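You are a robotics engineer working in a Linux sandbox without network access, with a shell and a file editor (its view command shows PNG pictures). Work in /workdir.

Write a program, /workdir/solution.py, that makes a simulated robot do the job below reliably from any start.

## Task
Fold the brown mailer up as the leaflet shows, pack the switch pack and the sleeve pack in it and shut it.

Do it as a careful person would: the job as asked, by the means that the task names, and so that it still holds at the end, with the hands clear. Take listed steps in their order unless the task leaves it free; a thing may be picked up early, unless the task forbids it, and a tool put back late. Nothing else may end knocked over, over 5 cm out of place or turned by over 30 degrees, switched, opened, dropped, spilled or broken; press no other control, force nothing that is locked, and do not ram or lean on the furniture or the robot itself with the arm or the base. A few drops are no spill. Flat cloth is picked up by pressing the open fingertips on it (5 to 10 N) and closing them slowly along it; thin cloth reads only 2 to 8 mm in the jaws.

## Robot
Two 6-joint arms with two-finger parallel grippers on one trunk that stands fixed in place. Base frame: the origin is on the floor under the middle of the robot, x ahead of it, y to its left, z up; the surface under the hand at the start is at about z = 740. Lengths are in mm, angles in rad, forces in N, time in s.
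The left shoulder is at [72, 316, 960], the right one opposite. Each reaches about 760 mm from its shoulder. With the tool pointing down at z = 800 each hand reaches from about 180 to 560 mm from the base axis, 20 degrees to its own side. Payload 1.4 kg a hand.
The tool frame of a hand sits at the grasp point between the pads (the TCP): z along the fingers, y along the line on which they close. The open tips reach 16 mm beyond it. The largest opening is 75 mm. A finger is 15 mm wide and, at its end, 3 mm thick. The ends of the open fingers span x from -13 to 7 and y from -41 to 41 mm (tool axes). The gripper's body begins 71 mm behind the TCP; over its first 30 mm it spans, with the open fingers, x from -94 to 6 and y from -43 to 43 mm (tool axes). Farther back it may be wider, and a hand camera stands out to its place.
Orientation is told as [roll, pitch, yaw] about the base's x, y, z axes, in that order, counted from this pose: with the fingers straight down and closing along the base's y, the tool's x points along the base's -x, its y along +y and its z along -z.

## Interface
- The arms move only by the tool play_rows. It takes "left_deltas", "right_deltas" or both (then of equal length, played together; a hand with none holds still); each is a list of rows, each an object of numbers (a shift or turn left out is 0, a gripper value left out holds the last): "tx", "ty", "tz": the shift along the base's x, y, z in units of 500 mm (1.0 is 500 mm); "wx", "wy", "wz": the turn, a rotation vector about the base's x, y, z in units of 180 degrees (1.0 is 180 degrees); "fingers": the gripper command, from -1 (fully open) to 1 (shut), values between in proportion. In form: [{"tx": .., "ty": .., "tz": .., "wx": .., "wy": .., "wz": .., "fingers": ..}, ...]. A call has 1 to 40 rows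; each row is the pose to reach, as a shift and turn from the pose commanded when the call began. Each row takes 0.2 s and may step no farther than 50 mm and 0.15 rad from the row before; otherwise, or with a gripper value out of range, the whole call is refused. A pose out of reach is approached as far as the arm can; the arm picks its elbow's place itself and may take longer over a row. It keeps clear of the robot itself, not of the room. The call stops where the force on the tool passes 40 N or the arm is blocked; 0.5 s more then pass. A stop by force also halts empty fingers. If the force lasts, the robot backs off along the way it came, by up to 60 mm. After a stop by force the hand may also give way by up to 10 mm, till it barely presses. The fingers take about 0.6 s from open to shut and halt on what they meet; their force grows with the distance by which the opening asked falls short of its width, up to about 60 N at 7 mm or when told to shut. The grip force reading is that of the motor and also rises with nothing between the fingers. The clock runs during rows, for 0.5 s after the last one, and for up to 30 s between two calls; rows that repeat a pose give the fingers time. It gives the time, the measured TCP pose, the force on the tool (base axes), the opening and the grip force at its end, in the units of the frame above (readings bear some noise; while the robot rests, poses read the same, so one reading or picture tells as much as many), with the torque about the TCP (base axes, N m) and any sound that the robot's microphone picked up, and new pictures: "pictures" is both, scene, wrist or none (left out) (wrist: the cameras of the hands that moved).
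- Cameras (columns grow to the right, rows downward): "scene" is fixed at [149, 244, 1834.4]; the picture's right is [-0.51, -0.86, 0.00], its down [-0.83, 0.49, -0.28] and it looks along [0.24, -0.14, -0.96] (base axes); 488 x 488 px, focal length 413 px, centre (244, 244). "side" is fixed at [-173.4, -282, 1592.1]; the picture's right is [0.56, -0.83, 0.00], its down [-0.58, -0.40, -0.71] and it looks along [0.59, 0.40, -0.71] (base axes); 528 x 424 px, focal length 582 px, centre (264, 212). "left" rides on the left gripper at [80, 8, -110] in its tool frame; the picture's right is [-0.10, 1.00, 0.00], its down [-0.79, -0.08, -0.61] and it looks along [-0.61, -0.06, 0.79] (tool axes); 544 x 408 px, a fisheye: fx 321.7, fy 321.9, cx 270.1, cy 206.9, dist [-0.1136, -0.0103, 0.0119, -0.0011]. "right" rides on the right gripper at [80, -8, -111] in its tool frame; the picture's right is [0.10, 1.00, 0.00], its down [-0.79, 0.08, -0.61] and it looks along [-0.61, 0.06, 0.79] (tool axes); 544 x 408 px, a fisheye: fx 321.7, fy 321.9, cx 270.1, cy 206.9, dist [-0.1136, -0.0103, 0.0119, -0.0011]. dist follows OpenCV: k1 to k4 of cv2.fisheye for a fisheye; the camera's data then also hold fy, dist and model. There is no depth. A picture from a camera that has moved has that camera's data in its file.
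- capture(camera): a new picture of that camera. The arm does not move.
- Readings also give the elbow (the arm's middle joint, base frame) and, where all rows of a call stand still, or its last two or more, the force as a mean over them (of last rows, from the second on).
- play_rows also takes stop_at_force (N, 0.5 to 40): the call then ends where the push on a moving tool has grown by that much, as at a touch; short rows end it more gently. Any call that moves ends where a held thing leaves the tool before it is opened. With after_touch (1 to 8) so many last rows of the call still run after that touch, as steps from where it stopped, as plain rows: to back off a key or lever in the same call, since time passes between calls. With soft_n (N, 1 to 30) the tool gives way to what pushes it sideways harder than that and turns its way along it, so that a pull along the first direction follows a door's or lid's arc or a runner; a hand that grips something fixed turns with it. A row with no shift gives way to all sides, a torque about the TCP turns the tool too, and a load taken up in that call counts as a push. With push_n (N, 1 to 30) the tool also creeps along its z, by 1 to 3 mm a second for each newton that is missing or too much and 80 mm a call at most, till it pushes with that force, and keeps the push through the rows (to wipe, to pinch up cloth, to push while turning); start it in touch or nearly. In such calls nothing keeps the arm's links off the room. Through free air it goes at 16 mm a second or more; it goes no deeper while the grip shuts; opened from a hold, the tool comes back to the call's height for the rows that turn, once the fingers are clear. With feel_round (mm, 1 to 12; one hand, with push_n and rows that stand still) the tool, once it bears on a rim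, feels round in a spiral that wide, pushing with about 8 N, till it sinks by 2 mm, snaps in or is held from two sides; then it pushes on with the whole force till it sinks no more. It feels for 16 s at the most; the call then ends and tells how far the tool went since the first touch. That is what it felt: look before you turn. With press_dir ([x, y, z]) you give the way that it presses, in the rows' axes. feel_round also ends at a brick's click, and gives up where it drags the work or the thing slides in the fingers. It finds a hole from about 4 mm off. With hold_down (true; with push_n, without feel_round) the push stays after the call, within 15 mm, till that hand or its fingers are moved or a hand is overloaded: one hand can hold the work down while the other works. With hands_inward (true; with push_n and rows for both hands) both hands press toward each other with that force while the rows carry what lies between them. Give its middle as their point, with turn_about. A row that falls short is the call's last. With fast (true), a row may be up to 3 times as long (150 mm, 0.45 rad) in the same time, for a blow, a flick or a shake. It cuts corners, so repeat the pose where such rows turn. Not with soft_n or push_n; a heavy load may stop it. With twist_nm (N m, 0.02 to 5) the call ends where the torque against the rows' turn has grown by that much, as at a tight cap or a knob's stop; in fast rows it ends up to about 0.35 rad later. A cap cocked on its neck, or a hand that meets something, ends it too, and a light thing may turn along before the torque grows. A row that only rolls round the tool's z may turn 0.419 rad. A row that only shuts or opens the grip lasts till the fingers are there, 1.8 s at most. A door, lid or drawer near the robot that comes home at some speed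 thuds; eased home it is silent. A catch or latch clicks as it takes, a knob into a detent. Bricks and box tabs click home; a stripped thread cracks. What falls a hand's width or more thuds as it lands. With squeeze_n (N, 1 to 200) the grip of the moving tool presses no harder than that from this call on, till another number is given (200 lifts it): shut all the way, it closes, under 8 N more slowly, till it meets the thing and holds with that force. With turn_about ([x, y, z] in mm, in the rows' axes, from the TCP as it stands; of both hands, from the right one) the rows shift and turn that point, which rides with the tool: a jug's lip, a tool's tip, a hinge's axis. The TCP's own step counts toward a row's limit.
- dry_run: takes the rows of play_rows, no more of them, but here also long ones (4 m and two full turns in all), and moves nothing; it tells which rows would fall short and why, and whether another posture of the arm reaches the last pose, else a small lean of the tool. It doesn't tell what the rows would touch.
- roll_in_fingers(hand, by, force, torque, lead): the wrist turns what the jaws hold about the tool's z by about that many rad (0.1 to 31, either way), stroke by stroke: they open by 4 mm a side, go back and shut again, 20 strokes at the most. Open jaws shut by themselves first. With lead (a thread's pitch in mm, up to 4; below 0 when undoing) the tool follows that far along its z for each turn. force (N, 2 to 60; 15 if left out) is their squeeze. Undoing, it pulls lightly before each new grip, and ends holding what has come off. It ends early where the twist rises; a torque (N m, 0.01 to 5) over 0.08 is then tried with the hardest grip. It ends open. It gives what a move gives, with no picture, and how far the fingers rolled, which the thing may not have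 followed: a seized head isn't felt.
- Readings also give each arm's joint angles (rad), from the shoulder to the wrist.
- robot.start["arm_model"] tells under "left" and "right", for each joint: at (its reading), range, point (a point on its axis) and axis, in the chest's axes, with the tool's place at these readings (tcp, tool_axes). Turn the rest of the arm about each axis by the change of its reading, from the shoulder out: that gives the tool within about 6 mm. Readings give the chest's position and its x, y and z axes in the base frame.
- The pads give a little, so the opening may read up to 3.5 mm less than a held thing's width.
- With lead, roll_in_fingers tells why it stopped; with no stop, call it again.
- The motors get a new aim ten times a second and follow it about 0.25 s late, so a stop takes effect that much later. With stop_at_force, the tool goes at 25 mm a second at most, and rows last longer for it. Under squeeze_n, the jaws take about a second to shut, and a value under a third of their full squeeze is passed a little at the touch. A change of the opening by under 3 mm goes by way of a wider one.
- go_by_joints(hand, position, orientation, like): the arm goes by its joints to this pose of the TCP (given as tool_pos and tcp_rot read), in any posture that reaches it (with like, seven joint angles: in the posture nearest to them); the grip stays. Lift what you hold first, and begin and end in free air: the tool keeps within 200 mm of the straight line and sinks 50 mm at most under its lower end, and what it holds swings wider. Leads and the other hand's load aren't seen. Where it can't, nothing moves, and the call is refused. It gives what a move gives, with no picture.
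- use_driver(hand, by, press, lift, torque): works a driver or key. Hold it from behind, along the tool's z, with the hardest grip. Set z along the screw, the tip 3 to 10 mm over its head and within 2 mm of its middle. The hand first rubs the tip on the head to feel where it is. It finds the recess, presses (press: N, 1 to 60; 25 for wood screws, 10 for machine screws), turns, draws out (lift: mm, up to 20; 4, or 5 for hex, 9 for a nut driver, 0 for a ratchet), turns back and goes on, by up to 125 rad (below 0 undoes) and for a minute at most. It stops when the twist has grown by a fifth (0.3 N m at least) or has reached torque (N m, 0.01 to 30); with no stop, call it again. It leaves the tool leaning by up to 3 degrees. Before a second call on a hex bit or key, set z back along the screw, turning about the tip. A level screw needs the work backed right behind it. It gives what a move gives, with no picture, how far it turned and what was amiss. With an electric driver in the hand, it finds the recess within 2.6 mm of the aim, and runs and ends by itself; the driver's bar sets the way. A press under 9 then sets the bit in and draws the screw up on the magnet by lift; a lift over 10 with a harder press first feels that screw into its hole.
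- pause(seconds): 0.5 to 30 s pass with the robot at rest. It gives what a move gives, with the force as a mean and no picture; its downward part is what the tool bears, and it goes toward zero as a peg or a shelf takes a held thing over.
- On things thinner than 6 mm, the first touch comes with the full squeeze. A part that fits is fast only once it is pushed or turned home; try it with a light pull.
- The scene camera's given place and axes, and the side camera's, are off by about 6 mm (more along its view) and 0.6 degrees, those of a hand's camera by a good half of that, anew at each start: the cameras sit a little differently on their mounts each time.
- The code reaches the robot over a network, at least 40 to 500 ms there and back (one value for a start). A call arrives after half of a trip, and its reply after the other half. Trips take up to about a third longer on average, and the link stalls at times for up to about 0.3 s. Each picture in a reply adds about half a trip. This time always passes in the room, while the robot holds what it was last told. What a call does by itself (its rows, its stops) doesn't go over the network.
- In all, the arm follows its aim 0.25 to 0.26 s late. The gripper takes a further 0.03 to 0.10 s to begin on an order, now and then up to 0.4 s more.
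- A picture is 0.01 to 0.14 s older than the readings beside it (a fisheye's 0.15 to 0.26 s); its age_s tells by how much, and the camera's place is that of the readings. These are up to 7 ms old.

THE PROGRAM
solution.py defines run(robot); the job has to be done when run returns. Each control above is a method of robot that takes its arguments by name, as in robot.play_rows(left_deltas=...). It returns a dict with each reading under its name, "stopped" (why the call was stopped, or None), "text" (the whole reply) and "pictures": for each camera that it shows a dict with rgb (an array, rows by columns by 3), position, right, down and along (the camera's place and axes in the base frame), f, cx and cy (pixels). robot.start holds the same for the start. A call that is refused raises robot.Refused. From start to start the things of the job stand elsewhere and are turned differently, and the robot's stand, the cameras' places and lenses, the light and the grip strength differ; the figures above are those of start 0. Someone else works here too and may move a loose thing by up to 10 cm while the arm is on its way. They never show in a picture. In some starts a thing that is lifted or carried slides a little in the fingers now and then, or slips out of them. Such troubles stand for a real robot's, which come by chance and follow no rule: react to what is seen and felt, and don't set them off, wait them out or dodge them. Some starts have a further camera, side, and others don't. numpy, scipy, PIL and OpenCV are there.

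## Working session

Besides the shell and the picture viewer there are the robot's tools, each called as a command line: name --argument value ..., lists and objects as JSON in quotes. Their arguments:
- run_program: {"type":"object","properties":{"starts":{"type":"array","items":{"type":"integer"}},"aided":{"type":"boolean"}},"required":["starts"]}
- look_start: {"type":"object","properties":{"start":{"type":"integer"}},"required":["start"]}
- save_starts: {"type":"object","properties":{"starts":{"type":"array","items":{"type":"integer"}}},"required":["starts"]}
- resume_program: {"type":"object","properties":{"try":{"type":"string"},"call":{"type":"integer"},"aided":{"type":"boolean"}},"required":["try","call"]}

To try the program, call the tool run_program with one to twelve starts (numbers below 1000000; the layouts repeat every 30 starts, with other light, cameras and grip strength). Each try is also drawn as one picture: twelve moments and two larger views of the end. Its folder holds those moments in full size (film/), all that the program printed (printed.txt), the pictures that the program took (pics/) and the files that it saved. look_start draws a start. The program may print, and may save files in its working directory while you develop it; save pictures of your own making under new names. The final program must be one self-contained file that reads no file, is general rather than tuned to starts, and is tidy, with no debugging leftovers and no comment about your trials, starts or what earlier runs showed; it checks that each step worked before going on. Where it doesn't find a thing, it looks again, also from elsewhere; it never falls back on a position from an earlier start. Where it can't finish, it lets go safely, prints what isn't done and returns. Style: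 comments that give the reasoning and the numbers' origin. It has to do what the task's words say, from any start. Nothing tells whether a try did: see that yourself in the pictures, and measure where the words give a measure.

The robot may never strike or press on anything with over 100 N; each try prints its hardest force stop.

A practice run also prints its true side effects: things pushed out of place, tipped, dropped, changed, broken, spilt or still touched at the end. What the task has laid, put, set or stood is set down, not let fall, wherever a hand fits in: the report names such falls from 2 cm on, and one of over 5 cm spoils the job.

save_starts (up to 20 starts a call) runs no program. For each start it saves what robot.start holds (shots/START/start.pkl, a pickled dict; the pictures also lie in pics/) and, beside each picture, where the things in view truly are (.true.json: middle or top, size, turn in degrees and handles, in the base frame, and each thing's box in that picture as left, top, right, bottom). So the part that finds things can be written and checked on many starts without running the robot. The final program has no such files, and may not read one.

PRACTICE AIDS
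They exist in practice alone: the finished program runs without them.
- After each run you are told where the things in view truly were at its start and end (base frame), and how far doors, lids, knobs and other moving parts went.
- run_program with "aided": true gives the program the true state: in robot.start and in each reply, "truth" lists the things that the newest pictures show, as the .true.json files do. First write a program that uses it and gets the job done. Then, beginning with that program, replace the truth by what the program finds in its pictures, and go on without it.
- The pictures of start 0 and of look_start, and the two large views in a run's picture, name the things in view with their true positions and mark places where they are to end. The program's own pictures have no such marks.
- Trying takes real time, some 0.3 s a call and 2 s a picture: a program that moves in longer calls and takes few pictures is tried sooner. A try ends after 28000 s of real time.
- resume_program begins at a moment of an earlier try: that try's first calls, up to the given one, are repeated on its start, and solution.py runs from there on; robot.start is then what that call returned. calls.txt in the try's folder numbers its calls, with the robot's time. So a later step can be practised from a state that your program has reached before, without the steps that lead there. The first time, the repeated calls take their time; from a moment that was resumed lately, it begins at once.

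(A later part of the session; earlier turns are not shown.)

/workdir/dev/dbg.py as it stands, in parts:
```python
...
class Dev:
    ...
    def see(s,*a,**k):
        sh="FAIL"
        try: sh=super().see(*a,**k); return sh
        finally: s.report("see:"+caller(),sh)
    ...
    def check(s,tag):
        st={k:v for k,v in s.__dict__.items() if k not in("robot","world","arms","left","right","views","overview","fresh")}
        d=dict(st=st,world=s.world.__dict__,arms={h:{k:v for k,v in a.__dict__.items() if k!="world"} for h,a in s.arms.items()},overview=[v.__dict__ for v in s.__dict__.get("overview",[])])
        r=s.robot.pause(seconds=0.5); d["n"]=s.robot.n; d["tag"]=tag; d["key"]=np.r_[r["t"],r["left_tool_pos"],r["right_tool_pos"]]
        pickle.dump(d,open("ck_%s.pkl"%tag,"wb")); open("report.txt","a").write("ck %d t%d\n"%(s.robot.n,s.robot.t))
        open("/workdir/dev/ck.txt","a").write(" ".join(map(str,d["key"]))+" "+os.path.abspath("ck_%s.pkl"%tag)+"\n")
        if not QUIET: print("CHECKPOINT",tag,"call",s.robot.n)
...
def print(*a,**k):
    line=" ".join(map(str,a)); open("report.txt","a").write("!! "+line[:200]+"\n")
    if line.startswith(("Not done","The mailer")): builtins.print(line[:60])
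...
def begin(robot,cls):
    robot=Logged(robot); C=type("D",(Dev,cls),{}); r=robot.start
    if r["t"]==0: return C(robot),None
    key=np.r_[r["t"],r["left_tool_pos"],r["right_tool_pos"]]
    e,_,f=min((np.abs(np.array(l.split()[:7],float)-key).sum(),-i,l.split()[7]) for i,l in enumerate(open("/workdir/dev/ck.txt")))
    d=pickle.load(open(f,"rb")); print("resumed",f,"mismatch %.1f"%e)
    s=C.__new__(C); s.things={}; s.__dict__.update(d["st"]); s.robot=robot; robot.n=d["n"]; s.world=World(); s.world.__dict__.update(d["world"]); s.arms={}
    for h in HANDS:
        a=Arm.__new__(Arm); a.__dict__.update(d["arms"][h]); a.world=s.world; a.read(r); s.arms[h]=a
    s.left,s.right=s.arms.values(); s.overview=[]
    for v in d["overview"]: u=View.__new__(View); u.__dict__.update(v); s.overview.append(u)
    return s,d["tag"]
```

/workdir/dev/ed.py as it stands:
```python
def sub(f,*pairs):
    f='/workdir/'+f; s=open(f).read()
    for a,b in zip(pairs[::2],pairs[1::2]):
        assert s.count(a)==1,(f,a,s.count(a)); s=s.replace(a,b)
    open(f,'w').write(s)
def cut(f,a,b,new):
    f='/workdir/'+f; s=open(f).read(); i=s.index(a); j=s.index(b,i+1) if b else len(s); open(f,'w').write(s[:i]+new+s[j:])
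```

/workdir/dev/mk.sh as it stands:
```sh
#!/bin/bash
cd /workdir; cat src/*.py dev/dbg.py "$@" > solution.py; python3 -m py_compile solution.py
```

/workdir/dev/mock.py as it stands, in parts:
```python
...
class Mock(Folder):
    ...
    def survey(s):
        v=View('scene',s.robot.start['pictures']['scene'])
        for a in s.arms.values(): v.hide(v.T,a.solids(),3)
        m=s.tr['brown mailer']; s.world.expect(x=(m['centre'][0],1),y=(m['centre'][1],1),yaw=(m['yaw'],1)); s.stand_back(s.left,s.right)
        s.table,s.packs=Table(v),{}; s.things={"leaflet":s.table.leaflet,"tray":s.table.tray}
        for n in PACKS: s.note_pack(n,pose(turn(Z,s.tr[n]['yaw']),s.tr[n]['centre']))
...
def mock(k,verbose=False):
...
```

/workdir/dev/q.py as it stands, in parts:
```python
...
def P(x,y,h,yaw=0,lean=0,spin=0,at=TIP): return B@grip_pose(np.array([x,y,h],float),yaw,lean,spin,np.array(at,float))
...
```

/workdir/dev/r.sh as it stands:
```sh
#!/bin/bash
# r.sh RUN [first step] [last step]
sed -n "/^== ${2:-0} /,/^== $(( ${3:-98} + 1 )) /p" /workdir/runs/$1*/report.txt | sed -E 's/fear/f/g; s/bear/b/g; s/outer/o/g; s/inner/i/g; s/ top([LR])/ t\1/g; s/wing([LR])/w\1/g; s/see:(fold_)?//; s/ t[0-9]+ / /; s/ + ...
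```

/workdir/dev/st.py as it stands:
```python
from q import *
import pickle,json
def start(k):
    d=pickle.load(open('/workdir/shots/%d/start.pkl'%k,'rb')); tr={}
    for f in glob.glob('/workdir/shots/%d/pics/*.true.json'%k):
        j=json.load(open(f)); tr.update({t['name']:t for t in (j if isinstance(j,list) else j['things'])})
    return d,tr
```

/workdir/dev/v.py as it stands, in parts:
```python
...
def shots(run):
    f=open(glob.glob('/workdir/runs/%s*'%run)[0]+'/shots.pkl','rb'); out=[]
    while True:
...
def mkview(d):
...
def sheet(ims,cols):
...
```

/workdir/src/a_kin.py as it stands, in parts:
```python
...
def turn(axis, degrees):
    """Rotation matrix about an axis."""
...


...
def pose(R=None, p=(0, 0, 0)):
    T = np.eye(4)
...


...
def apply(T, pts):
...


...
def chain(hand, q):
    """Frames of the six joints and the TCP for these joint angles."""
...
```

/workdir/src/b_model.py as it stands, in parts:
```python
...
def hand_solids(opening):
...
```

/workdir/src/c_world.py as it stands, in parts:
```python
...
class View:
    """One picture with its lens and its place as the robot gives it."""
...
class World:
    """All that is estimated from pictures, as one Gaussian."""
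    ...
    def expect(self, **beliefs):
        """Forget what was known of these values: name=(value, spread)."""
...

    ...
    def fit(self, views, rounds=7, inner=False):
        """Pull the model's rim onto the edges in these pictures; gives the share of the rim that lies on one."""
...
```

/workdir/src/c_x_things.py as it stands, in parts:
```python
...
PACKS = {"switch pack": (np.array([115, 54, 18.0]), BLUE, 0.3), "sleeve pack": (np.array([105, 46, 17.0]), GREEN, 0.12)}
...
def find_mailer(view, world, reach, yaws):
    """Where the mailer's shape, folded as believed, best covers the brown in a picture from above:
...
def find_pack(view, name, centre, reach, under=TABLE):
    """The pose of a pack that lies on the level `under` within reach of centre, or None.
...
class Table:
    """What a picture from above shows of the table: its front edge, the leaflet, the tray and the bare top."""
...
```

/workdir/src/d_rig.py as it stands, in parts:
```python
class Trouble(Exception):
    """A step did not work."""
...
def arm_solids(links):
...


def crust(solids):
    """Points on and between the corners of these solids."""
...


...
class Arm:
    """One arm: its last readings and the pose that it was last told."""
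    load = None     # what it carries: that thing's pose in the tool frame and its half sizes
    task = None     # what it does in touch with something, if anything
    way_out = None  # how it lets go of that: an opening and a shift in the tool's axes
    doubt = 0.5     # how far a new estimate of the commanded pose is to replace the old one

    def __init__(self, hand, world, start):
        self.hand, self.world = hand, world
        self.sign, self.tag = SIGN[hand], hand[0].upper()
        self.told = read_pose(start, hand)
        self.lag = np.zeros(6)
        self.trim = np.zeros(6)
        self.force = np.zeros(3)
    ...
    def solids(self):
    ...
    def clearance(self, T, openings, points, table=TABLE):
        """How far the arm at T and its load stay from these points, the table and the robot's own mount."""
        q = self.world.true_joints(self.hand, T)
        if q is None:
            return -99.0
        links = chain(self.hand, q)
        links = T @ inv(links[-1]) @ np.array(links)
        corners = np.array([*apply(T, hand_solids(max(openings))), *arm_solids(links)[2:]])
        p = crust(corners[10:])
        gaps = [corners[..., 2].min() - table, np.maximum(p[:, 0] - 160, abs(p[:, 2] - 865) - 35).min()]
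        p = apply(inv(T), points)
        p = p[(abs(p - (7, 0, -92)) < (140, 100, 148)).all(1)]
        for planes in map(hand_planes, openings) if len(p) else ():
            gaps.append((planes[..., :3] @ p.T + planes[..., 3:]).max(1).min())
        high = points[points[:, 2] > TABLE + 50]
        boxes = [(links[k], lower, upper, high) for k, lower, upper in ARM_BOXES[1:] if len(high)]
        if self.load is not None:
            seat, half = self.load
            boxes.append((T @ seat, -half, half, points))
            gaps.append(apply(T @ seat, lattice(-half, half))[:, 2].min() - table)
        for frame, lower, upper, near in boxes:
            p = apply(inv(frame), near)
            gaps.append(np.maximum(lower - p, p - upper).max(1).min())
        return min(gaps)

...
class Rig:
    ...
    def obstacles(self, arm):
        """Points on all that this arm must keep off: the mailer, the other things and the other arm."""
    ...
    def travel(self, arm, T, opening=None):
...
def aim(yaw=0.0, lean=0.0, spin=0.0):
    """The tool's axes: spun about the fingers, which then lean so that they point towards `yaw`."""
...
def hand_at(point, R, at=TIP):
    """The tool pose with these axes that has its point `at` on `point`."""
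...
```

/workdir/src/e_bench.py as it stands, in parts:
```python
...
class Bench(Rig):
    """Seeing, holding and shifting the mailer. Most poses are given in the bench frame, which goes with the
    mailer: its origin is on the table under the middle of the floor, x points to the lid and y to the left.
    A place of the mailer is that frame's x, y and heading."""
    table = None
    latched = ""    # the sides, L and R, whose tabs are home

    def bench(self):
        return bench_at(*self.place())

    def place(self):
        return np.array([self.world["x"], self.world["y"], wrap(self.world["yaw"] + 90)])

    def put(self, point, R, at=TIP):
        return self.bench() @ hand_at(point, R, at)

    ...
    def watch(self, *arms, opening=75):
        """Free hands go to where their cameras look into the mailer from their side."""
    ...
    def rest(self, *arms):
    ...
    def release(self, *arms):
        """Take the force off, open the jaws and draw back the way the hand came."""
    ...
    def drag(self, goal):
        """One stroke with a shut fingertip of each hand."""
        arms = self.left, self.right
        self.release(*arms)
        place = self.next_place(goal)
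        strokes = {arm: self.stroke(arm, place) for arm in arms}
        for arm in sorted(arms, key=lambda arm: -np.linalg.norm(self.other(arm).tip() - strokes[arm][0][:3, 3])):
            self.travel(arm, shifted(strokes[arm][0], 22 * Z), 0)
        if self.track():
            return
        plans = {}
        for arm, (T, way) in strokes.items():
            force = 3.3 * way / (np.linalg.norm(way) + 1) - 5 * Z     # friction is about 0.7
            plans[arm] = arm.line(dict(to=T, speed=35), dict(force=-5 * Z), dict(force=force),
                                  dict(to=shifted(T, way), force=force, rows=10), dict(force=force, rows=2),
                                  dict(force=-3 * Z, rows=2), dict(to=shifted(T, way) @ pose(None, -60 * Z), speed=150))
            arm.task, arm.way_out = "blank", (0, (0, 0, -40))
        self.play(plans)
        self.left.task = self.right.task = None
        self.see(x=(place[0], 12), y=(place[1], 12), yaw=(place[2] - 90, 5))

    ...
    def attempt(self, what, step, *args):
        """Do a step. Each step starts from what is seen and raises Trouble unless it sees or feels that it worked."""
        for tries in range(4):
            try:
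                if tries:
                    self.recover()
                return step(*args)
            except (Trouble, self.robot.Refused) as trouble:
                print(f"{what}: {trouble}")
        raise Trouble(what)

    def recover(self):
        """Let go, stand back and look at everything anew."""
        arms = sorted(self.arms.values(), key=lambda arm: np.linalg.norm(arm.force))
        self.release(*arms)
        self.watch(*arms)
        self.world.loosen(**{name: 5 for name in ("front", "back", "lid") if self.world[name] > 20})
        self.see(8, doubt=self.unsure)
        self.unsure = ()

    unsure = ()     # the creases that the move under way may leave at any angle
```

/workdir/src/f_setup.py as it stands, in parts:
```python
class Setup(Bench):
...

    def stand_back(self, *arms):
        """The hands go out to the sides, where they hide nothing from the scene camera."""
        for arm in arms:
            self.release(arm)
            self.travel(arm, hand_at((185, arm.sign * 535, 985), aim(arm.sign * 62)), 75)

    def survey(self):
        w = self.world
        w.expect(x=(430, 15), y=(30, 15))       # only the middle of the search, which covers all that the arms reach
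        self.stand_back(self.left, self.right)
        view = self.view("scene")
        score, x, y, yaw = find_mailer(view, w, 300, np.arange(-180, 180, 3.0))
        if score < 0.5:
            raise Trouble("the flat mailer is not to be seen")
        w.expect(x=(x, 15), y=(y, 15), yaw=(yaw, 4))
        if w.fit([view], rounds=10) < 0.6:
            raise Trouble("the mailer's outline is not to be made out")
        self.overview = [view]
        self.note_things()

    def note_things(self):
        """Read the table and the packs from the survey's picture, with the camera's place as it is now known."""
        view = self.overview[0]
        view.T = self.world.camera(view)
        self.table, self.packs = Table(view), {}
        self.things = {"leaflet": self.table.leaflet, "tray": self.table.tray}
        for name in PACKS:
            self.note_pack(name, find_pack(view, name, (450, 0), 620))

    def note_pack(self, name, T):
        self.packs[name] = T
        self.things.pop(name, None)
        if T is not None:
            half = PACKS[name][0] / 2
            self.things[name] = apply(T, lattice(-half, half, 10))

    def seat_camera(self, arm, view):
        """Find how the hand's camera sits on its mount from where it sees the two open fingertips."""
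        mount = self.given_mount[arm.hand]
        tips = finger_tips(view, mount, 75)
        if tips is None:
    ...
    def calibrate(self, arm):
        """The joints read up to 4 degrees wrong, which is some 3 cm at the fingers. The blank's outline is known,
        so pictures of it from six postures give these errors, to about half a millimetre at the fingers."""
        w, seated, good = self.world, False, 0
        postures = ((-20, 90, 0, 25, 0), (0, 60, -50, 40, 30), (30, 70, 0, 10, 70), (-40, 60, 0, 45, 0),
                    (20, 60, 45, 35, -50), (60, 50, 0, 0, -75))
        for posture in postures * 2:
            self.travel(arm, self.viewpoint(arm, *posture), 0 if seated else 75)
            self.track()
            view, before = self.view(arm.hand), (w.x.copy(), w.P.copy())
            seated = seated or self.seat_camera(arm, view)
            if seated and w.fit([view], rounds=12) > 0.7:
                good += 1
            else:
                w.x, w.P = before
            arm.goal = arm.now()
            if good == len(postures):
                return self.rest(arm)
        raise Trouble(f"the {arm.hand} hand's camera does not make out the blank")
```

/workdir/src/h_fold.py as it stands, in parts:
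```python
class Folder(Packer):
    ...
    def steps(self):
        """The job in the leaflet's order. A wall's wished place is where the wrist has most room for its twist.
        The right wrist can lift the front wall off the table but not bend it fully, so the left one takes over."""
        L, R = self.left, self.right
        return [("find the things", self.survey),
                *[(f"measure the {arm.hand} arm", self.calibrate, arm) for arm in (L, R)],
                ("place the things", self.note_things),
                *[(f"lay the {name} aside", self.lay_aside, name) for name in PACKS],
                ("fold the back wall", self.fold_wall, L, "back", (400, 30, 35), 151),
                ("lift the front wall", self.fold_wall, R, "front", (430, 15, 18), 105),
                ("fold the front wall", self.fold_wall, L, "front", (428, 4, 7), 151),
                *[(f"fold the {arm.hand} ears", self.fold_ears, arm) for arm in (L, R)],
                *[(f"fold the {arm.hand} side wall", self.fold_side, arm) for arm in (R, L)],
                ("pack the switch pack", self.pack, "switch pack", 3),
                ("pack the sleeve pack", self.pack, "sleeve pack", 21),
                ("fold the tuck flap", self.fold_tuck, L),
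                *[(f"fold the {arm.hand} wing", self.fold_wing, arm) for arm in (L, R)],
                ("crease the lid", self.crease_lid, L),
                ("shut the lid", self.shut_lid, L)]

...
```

```bash
cd /workdir; wc -l src/*; for k in 26 19 0 3; do head -5 runs/071_start$k/report.txt; done; cd dev; python3 - <<'E'
from v import *
ims=[]
for k in (26,19,0,3):
    s=shots("071_start%d"%k)[0]; v=mkview(s['views'][0]); w=World(); w.expect(x=(430,15),y=(30,15)); v.T=v.given
    r=find_mailer(v,w,300,np.arange(-180,180,3.)); w.expect(x=(r[1],15),y=(r[2],15),yaw=(r[3],4)); T=Table(v)
    print(k,r,w.fit([v],rounds=10),T.edge,T.ends,T.near,[None if (P:=find_pack(v,n,(450,0),620)) is None else P[:2,3] for n in PACKS]); im=v.rgb[...,::-1].copy(); im[v.hidden>0]=im[v.hidden>0]//2+(60,0,0); ims.append(cv2.resize(im,(400,400)))
sheet(ims,2)
E
```

```text
  136 src/a_kin.py
  110 src/b_model.py
  319 src/c_world.py
  123 src/c_x_things.py
  373 src/d_rig.py
  284 src/e_bench.py
   82 src/f_setup.py
  156 src/g_packs.py
  417 src/h_fold.py
 2000 total
== 0 find the things
!!    # 1 the left forearm leant on something, up to 13 N
!!    # 1 stopped in row 11 (left hand): the arm was blocked (forearm on something outside); the commanded pose is now the measured one
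!! find the things: stopped in row 11 (left hand): the arm was blocked (forearm on something outside); the commanded pose is now the measured one
6 t10 see:recover FAIL | 501,-2,141 e(109,-29,127)  sw(404,-317,749),0 sl(565,377,748),0
== 0 find the things
!!    # 1 the left forearm leant on something, up to 29 N
!!    # 1 stopped in row 19 (left hand): the arm was blocked (forearm on something outside); the commanded pose is now the measured one
!! find the things: stopped in row 19 (left hand): the arm was blocked (forearm on something outside); the commanded pose is now the measured one
6 t11 see:recover 0.99 | 552,32,144 e(7,-5,-0)  sw(554,-392,749),0 sl(435,346,748),0
== 0 find the things
3 t5 see:end  | 403,176,63 e(2,-3,1)  sw(436,-243,749),0 sl(453,497,748),0
!! txt","a").write("ck %d t%d\n"%(s.robot.n,s.robot.t))
    ~~~~~~~~~~~^^^^^^^^^^^^^^^^^^^^^^^^^^^^^^
_pickle.PicklingError: Can't pickle <class '<run_path>.Table'>: import of module '<run_path>' failed
== 0 find the things
3 t8 see:end  | 385,77,7 e(-4,6,0)  sw(399,-279,749),0 sl(617,483,748),0
!! txt","a").write("ck %d t%d\n"%(s.robot.n,s.robot.t))
    ~~~~~~~~~~~^^^^^^^^^^^^^^^^^^^^^^^^^^^^^^
_pickle.PicklingError: Can't pickle <class '<run_path>.Table'>: import of module '<run_path>' failed
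26 (0.8520799875259399, np.float64(394.0), np.float64(18.0), np.float64(-75.0)) 0.9863013698630136 280.0 [-590.  390.] 761.8908292363144 [None, array([566.5, 370. ])]
19 (0.6258213520050049, np.float64(558.0), np.float64(30.0), np.float64(54.0)) 0.9871244635193133 280.0 [-545.  505.] 796.546204395564 [array([ 560.5, -398. ]), array([445., 328.])]
0 (0.9278276562690735, np.float64(402.0), np.float64(174.0), np.float64(-27.0)) 0.9631728045325779 185.0 [-705.  595.] 616.0204197107781 [array([ 440.5, -243.5]), array([452.5, 494.5])]
3 (0.9382114410400391, np.float64(386.0), np.float64(78.0), np.float64(-84.0)) 0.9857954545454546 275.0 [-750.  620.] 745.8921782310451 [array([ 395.5, -272. ]), array([610., 490.])]
```

View /workdir/dev/a.png

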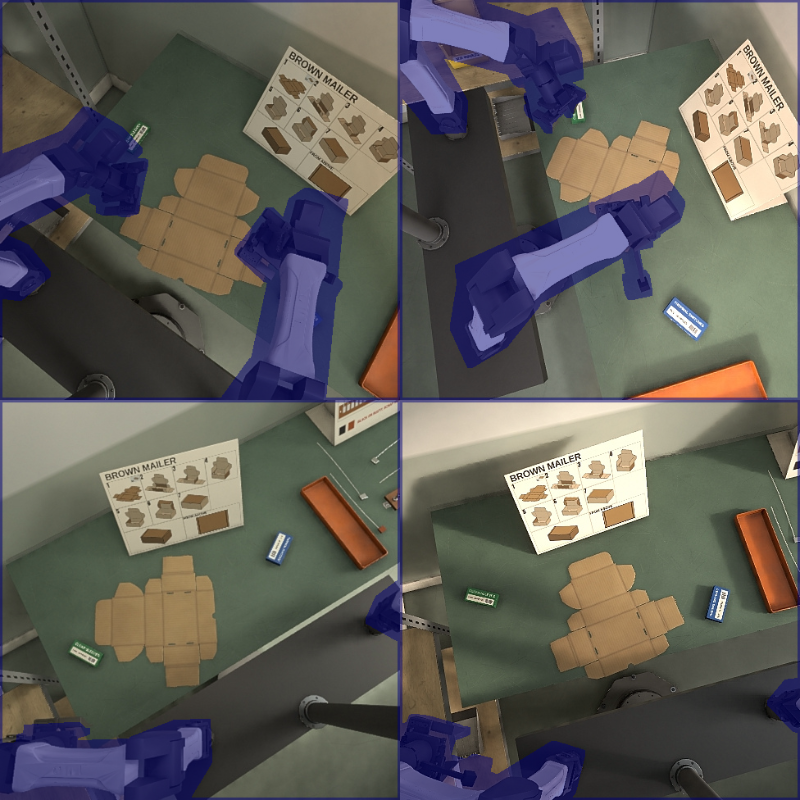

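```bash
cd /workdir/dev; python3 - <<'E'
from st import *
from v import *
for k in (26,19):
    l=open('/workdir/runs/071_start%d/joints.txt'%k).readline(); q=np.array(l.split('| q')[1].split(),float); L=chain('left',q); S=arm_solids(L)
    print(k,q,L[-1][:3,3],[s[s[:,1].argmax()].round() for s in S[1:]])
out=[]
for k in range(30):
    d,t=start(k); a=Arm('left',World(),d); p=np.concatenate(a.solids()); r=np.concatenate(Arm('right',World(),d).solids()); out.append("%d:%d,%d cam%s"%(k,p[:,1].max(),r[:,1].min(),tuple(map(int,d['pictures']['scene']['position']))))
print("; ".join(out))
ims=[]
for k in (26,19,8,18):
    d,t=start(k); v=View('side',d['pictures']['side']); ims.append(cv2.resize(v.rgb[...,::-1],None,fx=.8,fy=.8))
sheet(ims,2)
E
```

```text
26 [-0.93  0.14  1.68  1.37  1.57 -0.2 ] [205.17 509.05 981.2 ] [array([ 239.,  607., 1249.]), array([ 275.,  644., 1247.]), array([ 242.,  597., 1175.])]
19 [-0.77  0.13  1.59  1.44  1.57  0.04] [ 245.85  477.58 1005.24] [array([ 281.,  570., 1279.]), array([ 324.,  602., 1275.]), array([ 285.,  563., 1202.])]
0:617,-439 cam(149, 244, 1834); 1:588,-492 cam(152, 116, 1839); 2:353,-351 cam(300, -108, 1833); 3:588,-353 cam(273, 163, 1860); 4:354,-352 cam(131, -165, 1833); 5:347,-460 cam(256, -76, 1778); 6:348,-352 cam(267, -51, 1782); 7:354,-350 cam(198, -184, 1799); 8:485,-350 cam(104, -18, 1839); 9:352,-352 cam(49, -186, 2098); 10:579,-354 cam(184, -33, 1825); 11:548,-354 cam(294, -25, 1796); 12:407,-354 cam(427, 173, 1858); 13:349,-354 cam(260, 88, 1824); 14:354,-559 cam(253, -151, 1793); 15:385,-355 cam(122, 45, 1785); 16:351,-355 cam(333, 41, 1839); 17:352,-352 cam(267, -86, 1822); 18:586,-620 cam(80, 214, 2177); 19:352,-536 cam(336, -343, 1778); 20:537,-541 cam(287, 70, 1853); 21:353,-561 cam(283, -3, 1848); 22:349,-353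 cam(110, 20, 1736); 23:657,-540 cam(-28, 296, 2147); 24:626,-517 cam(149, 110, 2206); 25:346,-490 cam(174, -163, 1842); 26:563,-353 cam(237, -106, 1800); 27:353,-352 cam(299, -178, 1816); 28:670,-477 cam(50, 61, 2176); 29:353,-353 cam(235, -133, 1749)
```

View /workdir/dev/a.png

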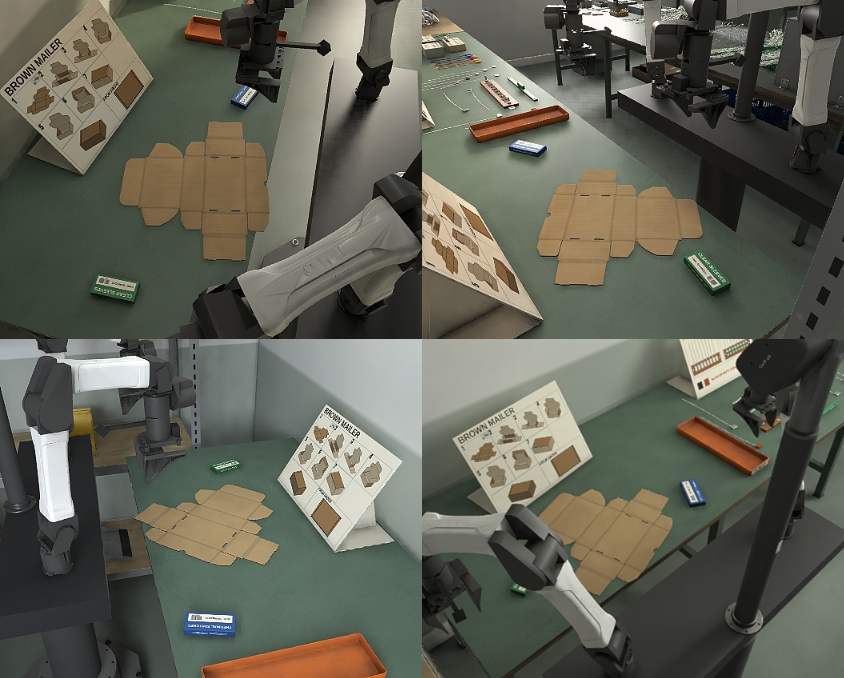

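```bash
cd /workdir/dev; python3 - <<'E'
from ed import *
sub('src/d_rig.py','''        corners = np.array([*apply(T, hand_solids(max(openings))), *arm_solids(links)[2:]])
        p = crust(corners[10:])
        gaps = [corners[..., 2].min() - table, np''','''        corners = np.array([*apply(T, hand_solids(max(openings))), *arm_solids(links)[:0:-1]])
        p = crust(corners[10:-1])
        gaps = [corners[..., 2].min() - table, self.bound - (self.sign * corners[..., 1]).max(),
                np''',
'''    doubt = 0.5 ''','''    bound = 525     # how far out to its side any part of it may go; this much it needs to work at all
    doubt = 0.5 ''')
cut('src/f_setup.py','    def stand_back','    def note_pack','''    def stand_back(self, *arms):
        """The arms fold up and swing outwards as far as is safe, where they hide least from the scene camera."""
        for arm in arms:
            self.release(arm)
            poses = [pose(turn(Z, arm.sign * yaw), (60, arm.sign * 300, 975)) @ hand_at(195 * X, aim(0, 8))
                     for yaw in range(80, 0, -10)]
            points = self.obstacles(arm)
            self.travel(arm, max(poses, key=lambda T: min(arm.clearance(T, {75}, points), 20)), 75)

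    def note_table(self, view):
        """Furniture may stand beyond the table's ends, so the arms stay within 5 cm of them."""
        self.table = Table(view)
        self.things = {"leaflet": self.table.leaflet, "tray": self.table.tray}
        for arm, end in zip((self.right, self.left), self.table.ends):
            arm.bound = max(arm.bound, min(abs(end), 620) + 50)

    def survey(self):
        w = self.world
        w.expect(x=(430, 15), y=(30, 15))       # only the middle of the search, which covers all that the arms reach
        self.note_table(self.view("scene"))
        self.stand_back(self.left, self.right)
        for camera in self.fixed:
            view = self.view(camera)
            score, x, y, yaw = find_mailer(view, w, 300, np.arange(-180, 180, 3.0))
            if score > 0.5:
                w.expect(x=(x, 15), y=(y, 15), yaw=(yaw, 4))
                w.fit([view], rounds=10)
                self.overview = [view]
                return self.note_things()
        raise Trouble("the flat mailer is not to be seen")

    def note_things(self):
        """Read the table and the packs from the survey's picture, with the camera's place as it is now known."""
        view = self.overview[0]
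        view.T = self.world.camera(view)
        self.note_table(view)
        self.packs = {}
        for name in PACKS:
            self.note_pack(name, find_pack(view, name, (450, 0), 620))

''')
sub('src/f_setup.py','''                return self.rest(arm)
''','''                self.measured += 1
                self.note_things()
                return self.rest(arm)
''')
sub('src/h_fold.py','''                ("place the things", self.note_things),
''','')
sub('src/e_bench.py','''        self.release(*arms)
        self.watch(*arms)''','''        self.release(*arms)
        if self.measured < len(arms):
            return
        self.watch(*arms)''','''
    unsure = ()     # the creases that the move under way may leave at any angle
''','','''    table = None
''','''    table = None
    measured = 0    # how many arms are calibrated
    unsure = ()     # the creases that the move under way may leave at any angle
''','''                if tries:
                    self.recover()
''','''                if tries:
                    self.recover()
                self.unsure = ()
''','''        self.see(8, doubt=self.unsure)
        self.unsure = ()
''','''        self.see(8, doubt=self.unsure)
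''')
sub('dev/dbg.py','"overview","fresh")}','"overview","fresh","table")}; st["tab"]=s.table.__dict__','s.left,s.right=s.arms.values();','s.table=Table.__new__(Table); s.table.__dict__.update(s.tab); s.left,s.right=s.arms.values();')
sub('dev/mock.py','''s.stand_back(s.left,s.right)
        s.table,s.packs=Table(v),{}; s.things={"leaflet":s.table.leaflet,"tray":s.table.tray}''','''s.note_table(v); s.stand_back(s.left,s.right); s.packs={}
        s.left.bound=max(s.left.bound,s.tr['sleeve pack']['centre'][1]+130)''')
E
(timeout 500 python3 mock.py 8 26 > /tmp/m1.txt & timeout 500 python3 mock.py 18 12 >/tmp/m2.txt; wait); cat /tmp/m[12].txt | cut -c1-200; cd ..; bash dev/mk.sh
```

```text
start 8
   edge 285 near 795  t976 cpu 17
start 26
   find the things [392.  27.  14.] t9 cpu0 d0 L thing stand_back/travel=-17 L arm stand_back/travel=-12 
   edge 280 near 769  t952 cpu 20
start 18
   find the things [418. -23.  19.] t10 cpu0 d0 L thing stand_back/travel=-54 L arm stand_back/travel=-49 
   edge 270 near 752  t979 cpu 17
start 12
   fold the back wall [375.  35.  18.] t193 cpu1 d3 L thing mock/fold_wall=-4 
   edge 180 near 630  t980 cpu 18
```

run_program --starts '[3,19]' --aided true

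```text
start 3: the program ran to its end; ended at 766 s after 345 calls; force stops 1, the hardest at 40 N; side effects: none; picture: runs/072_start3/film.png
truly, at the start (base frame, mm): brown mailer middle [389.0, 71.0, 742.0], turned -83.0 degrees; switch pack middle [399.0, -279.0, 749.0], turned -32.0 degrees; brown mailer inside top [393.0, 71.0, 743.0], turned -83.0 degrees; sleeve pack middle [617.0, 483.0, 748.0], turned -118.0 degrees; brown mailer right front ear middle [318.0, -54.0, 742.0], turned to -0.0 degrees (shut 90.0, open 0.0); brown mailer front wall middle [303.0, 60.0, 742.0], turned to -0.0 degrees (shut 90.0, open 0.0); brown mailer right outer wall middle [404.0, -52.0, 742.0], turned to -0.0 degrees (shut 90.0, open 0.0); brown mailer right wall top middle [408.0, -86.0, 742.0], turned to -0.0 degrees (shut 90.0, open 0.0); brown mailer right inner wall middle [412.0, -119.0, 742.0], turned to -0.0 degrees (shut 90.0, open 0.0); brown mailer left front ear middle [290.0, 174.0, 742.0], turned to -0.0 degrees (shut 90.0, open 0.0); brown mailer right back ear middle [488.0, -33.0, 742.0], turned to -0.0 degrees (shut 90.0, open 0.0); brown mailer back wall middle [475.0, 81.0, 742.0], turned to -0.0 degrees (shut 90.0, open 0.0); brown mailer left outer wall middle [374.0, 194.0, 742.0], turned to -0.0 degrees (shut 90.0, open 0.0); brown mailer left inner wall middle [366.0, 260.0, 742.0], turned to -0.0 degrees (shut 90.0, open 0.0); brown mailer left wall top middle [370.0, 227.0, 742.0], turned to -0.0 degrees (shut 90.0, open 0.0); brown mailer left back ear middle [460.0, 195.0, 742.0], turned to -0.0 degrees (shut 90.0, open 0.0)
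truly, at the end (base frame, mm): brown mailer middle [424.0, 8.0, 741.0], turned -84.0 degrees; switch pack middle [383.0, -374.0, 749.0], turned 0.0 degrees; brown mailer inside top [428.0, 9.0, 743.0], turned -84.0 degrees; sleeve pack middle [548.0, 470.0, 748.0], turned -120.0 degrees; rusty switch middle [410.0, -600.0, 744.0], turned -85.0 degrees; scrap tray middle [505.0, -490.0, 754.0], turned -90.0 degrees; brown mailer left inner wall middle [406.0, 198.0, 743.0], turned to 0.0 degrees (shut 90.0, open 0.0); brown mailer left wall top middle [409.0, 165.0, 742.0], turned to -0.1 degrees (shut 90.0, open 0.0); brown mailer right inner wall middle [438.0, -132.0, 788.0], turned to 67.9 degrees (shut 90.0, open 0.0); brown mailer right wall top middle [439.0, -146.0, 759.0], turned to 38.3 degrees (shut 90.0, open 0.0); brown mailer left outer wall middle [412.0, 132.0, 742.0], turned to 0.7 degrees (shut 90.0, open 0.0); brown mailer left lid wing middle [499.0, 120.0, 855.0], turned to -16.0 degrees (shut 90.0, open 0.0); brown mailer left front ear middle [383.0, 94.0, 771.0], turned to 91.8 degrees (shut 90.0, open 0.0); brown mailer left back ear middle [453.0, 103.0, 775.0], turned to 86.2 degrees (shut 90.0, open 0.0); switch lead middle [555.0, -587.0, 742.0]; brown mailer right outer wall middle [436.0, -114.0, 749.0], turned to 14.2 degrees (shut 90.0, open 0.0)
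truly, parts that move: brown mailer right front ear turns from 90 (shut) to 0 (open) degrees: -0 at the start, -27.5 to 155.5 on the way, 91.6 at the end; brown mailer front wall turns from 90 (shut) to 0 (open) degrees: -0 at the start, -0 to 147 on the way, 88.3 at the end; brown mailer right outer wall turns from 90 (shut) to 0 (open) degrees: -0 at the start, -5.8 to 90.1 on the way, 14.2 at the end; brown mailer right wall top turns from 90 (shut) to 0 (open) degrees: -0 at the start, -1 to 73 on the way, 38.3 at the end; brown mailer right inner wall turns from 90 (shut) to 0 (open) degrees: -0 at the start, -0.3 to 112.7 on the way, 67.9 at the end; brown mailer left front ear turns from 90 (shut) to 0 (open) degrees: -0 at the start, -22.2 to 154.1 on the way, 91.8 at the end; brown mailer right back ear turns from 90 (shut) to 0 (open) degrees: -0 at the start, -19 to 147.9 on the way, 88.2 at the end; brown mailer back wall turns from 90 (shut) to 0 (open) degrees: -0 at the start, -0.1 to 144.5 on the way, 78.9 at the end
Not done: fold the right side wall; fold the left side wall;

start 19: the program ran to its end; ended at 710 s after 326 calls; force stops 1, the hardest at 40 N; side effects: none; picture: runs/072_start19/film.png
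truly, at the start (base frame, mm): brown mailer middle [545.0, 37.0, 742.0], turned 54.0 degrees; switch pack middle [554.0, -392.0, 749.0], turned -56.0 degrees; brown mailer inside top [542.0, 39.0, 743.0], turned 54.0 degrees; sleeve pack middle [435.0, 346.0, 748.0], turned 82.0 degrees; brown mailer tuck flap middle [340.0, 186.0, 741.0], turned to 0.0 degrees (shut 90.0, open 0.0); brown mailer left lid wing middle [344.0, 54.0, 742.0], turned to -0.0 degrees (shut 90.0, open 0.0); brown mailer lid middle [406.0, 138.0, 742.0], turned to 0.0 degrees (shut 90.0, open 0.0); brown mailer right lid wing middle [466.0, 223.0, 742.0], turned to -0.0 degrees (shut 90.0, open 0.0); brown mailer back wall middle [475.0, 88.0, 742.0], turned to -0.0 degrees (shut 90.0, open 0.0); brown mailer left back ear middle [409.0, -6.0, 742.0], turned to -0.0 degrees (shut 90.0, open 0.0); scrap tray middle [505.0, -590.0, 754.0], turned -90.0 degrees; rusty switch middle [410.0, -700.0, 744.0], turned -85.0 degrees; brown mailer right back ear middle [543.0, 180.0, 742.0], turned to -0.0 degrees (shut 90.0, open 0.0); brown mailer left outer wall middle [473.0, -64.0, 742.0], turned to -0.0 degrees (shut 90.0, open 0.0); brown mailer left wall top middle [453.0, -91.0, 742.0], turned to -0.0 degrees (shut 90.0, open 0.0); brown mailer left inner wall middle [433.0, -118.0, 742.0], turned to -0.0 degrees (shut 90.0, open 0.0)
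truly, at the end (base frame, mm): brown mailer middle [418.0, 18.0, 741.0], turned -85.0 degrees; switch pack middle [554.0, -392.0, 749.0], turned -56.0 degrees; brown mailer inside top [422.0, 19.0, 743.0], turned -85.0 degrees; sleeve pack middle [431.0, 414.0, 748.0], turned 80.0 degrees; brown mailer left inner wall middle [402.0, 209.0, 742.0], turned to 0.1 degrees (shut 90.0, open 0.0); brown mailer left wall top middle [405.0, 175.0, 742.0], turned to -0.2 degrees (shut 90.0, open 0.0); scrap tray middle [505.0, -590.0, 754.0], turned -90.0 degrees; brown mailer right inner wall middle [430.0, -121.0, 789.0], turned to 65.5 degrees (shut 90.0, open 0.0); brown mailer left outer wall middle [408.0, 142.0, 742.0], turned to 0.5 degrees (shut 90.0, open 0.0); brown mailer right wall top middle [431.0, -135.0, 762.0], turned to 41.2 degrees (shut 90.0, open 0.0); brown mailer left front ear middle [379.0, 105.0, 771.0], turned to 90.6 degrees (shut 90.0, open 0.0); brown mailer left lid wing middle [495.0, 129.0, 855.0], turned to -17.4 degrees (shut 90.0, open 0.0); rusty switch middle [410.0, -700.0, 744.0], turned -85.0 degrees; brown mailer left back ear middle [448.0, 112.0, 775.0], turned to 86.7 degrees (shut 90.0, open 0.0); brown mailer right outer wall middle [429.0, -104.0, 750.0], turned to 16.2 degrees (shut 90.0, open 0.0); brown mailer right front ear middle [394.0, -74.0, 771.0], turned to 90.6 degrees (shut 90.0, open 0.0)
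truly, parts that move: brown mailer tuck flap turns from 90 (shut) to 0 (open) degrees: 0 at the start, 0 to 0.1 on the way, -0 at the end; brown mailer left lid wing turns from 90 (shut) to 0 (open) degrees: -0 at the start, -34.4 to 0.2 on the way, -17.4 at the end; brown mailer lid turns from 90 (shut) to 0 (open) degrees: 0 at the start, -8.9 to 0.1 on the way, -0.3 at the end; brown mailer right lid wing turns from 90 (shut) to 0 (open) degrees: -0 at the start, -0 to 1.8 on the way, 1.4 at the end; brown mailer back wall turns from 90 (shut) to 0 (open) degrees: -0 at the start, -0.1 to 144.9 on the way, 78.8 at the end; brown mailer left back ear turns from 90 (shut) to 0 (open) degrees: -0 at the start, -17.8 to 145.8 on the way, 86.7 at the end; brown mailer right back ear turns from 90 (shut) to 0 (open) degrees: -0 at the start, -20.2 to 144.9 on the way, 86.3 at the end; brown mailer left outer wall turns from 90 (shut) to 0 (open) degrees: -0 at the start, -0.2 to 3 on the way, 0.5 at the end
Not done: fold the right side wall; fold the left side wall;
```

```bash
cd /workdir; bash dev/r.sh 072_start3 10 10; wc -l src/*.py
```

```text
== 10 fold the right side wall
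232 side 0.81 414,1,2 e(-1,3,1) front=89
239 right_back 0.86 414,1,2 e(-1,3,1) back=86
241 pry 0.97 414,1,2 e(-1,3,1) 
243 pry 0.80 416,5,3 e(-1,2,0) fL=92/87 front=92/89 tR=4/9
245 pry 0.93 417,6,3 e(-0,3,0) back=82 fL=92/87
247 pry 0.85 416,9,4 e(-2,3,0) fL=92/87 tR=7/13
252 latch R (-7,-91,9) m(0,-2,-4) op8.2 416,9,4 e(-2,3,0) fR=90 iR=113 oR=90 tR=67
255 latch R (-6,-91,10) m(1,-2,-3) op9.0 416,9,4 e(-2,3,1) 
258 latch R (-6,-92,10) m(1,-3,-3) op8.2 416,9,4 e(-2,3,1) 
261 side 0.81 418,9,4 e(0,4,1) fL=92/86 iR=66/99 tR=39/81
!! fold the right side wall: the tabs do not click home
285 recover 0.73 417,9,4 e(-1,4,1) fL=92/86 iR=66/99 oR=51 tR=39/79
292 side 0.88 417,10,5 e(-3,5,1) fL=92/85 front=89 iR=66/99 tR=39/79
297 latch R (-6,-91,11) m(1,-2,-2) op1.7 417,10,5 e(-3,5,1) back=85 iR=111 oR=14 tR=62
300 latch R (-5,-92,12) m(2,-3,-1) op2.9 417,10,5 e(-3,5,1) 
303 latch R (-6,-92,12) m(1,-3,-1) op2.1 417,10,5 e(-3,5,1) 
!! fold the right side wall: the side wall is 2.1 mm thick
310 recover 0.75 419,9,4 e(-1,4,0) fL=92/85 iR=67/98 oR=21 tR=38/7
317 side 0.75 421,8,5 e(-1,3,1) back=82 fL=92/85 iR=67/98 tR=38/7
319 pry 0.94 421,9,5 e(-1,4,1) fL=92/85 iR=67/96 tR=38/7
321 pry 0.57 424,9,7 e(-1,1,1) tilt3 fL=92/85 front=92/90 iR=67/96 oR=27/23 tR=38/9
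323 pry 0.67 424,12,6 e(0,4,1) back=80/85 fL=92/85 front=90 iR=67/95 tR=38/9
325 pry 0.82 425,11,8 e(-1,1,1) tilt3 fL=92/85 front=92/90 iR=67/95 tR=38/45
330 latch R (-6,-88,11) m(1,1,-2) op2.1 425,11,8 e(1,2,2) front=90 iR=107 oR=12 tR=58
333 latch R (-5,-88,12) m(2,1,-1) op2.7 425,11,8 e(1,2,2) 
336 latch R (-6,-89,11) m(1,0,-2) op1.8 425,11,8 e(1,2,2) 
!! fold the right side wall: the side wall is 1.8 mm thick
343 recover 0.84 424,13,6 e(-0,5,0) fL=92/85 iR=68/97 tR=38/7
!! fold the right side wall: the right hand reaches no flat part of the blank
!! Not done: fold the right side wall; fold the left side wall; pack the switch pack; pack the sleeve pack; fold the tuck flap; fold the left wing; fold the right wing; crease the lid; shut the lid
   136 src/a_kin.py
   110 src/b_model.py
   319 src/c_world.py
   123 src/c_x_things.py
   375 src/d_rig.py
   286 src/e_bench.py
    95 src/f_setup.py
   156 src/g_packs.py
   416 src/h_fold.py
  2016 total
```

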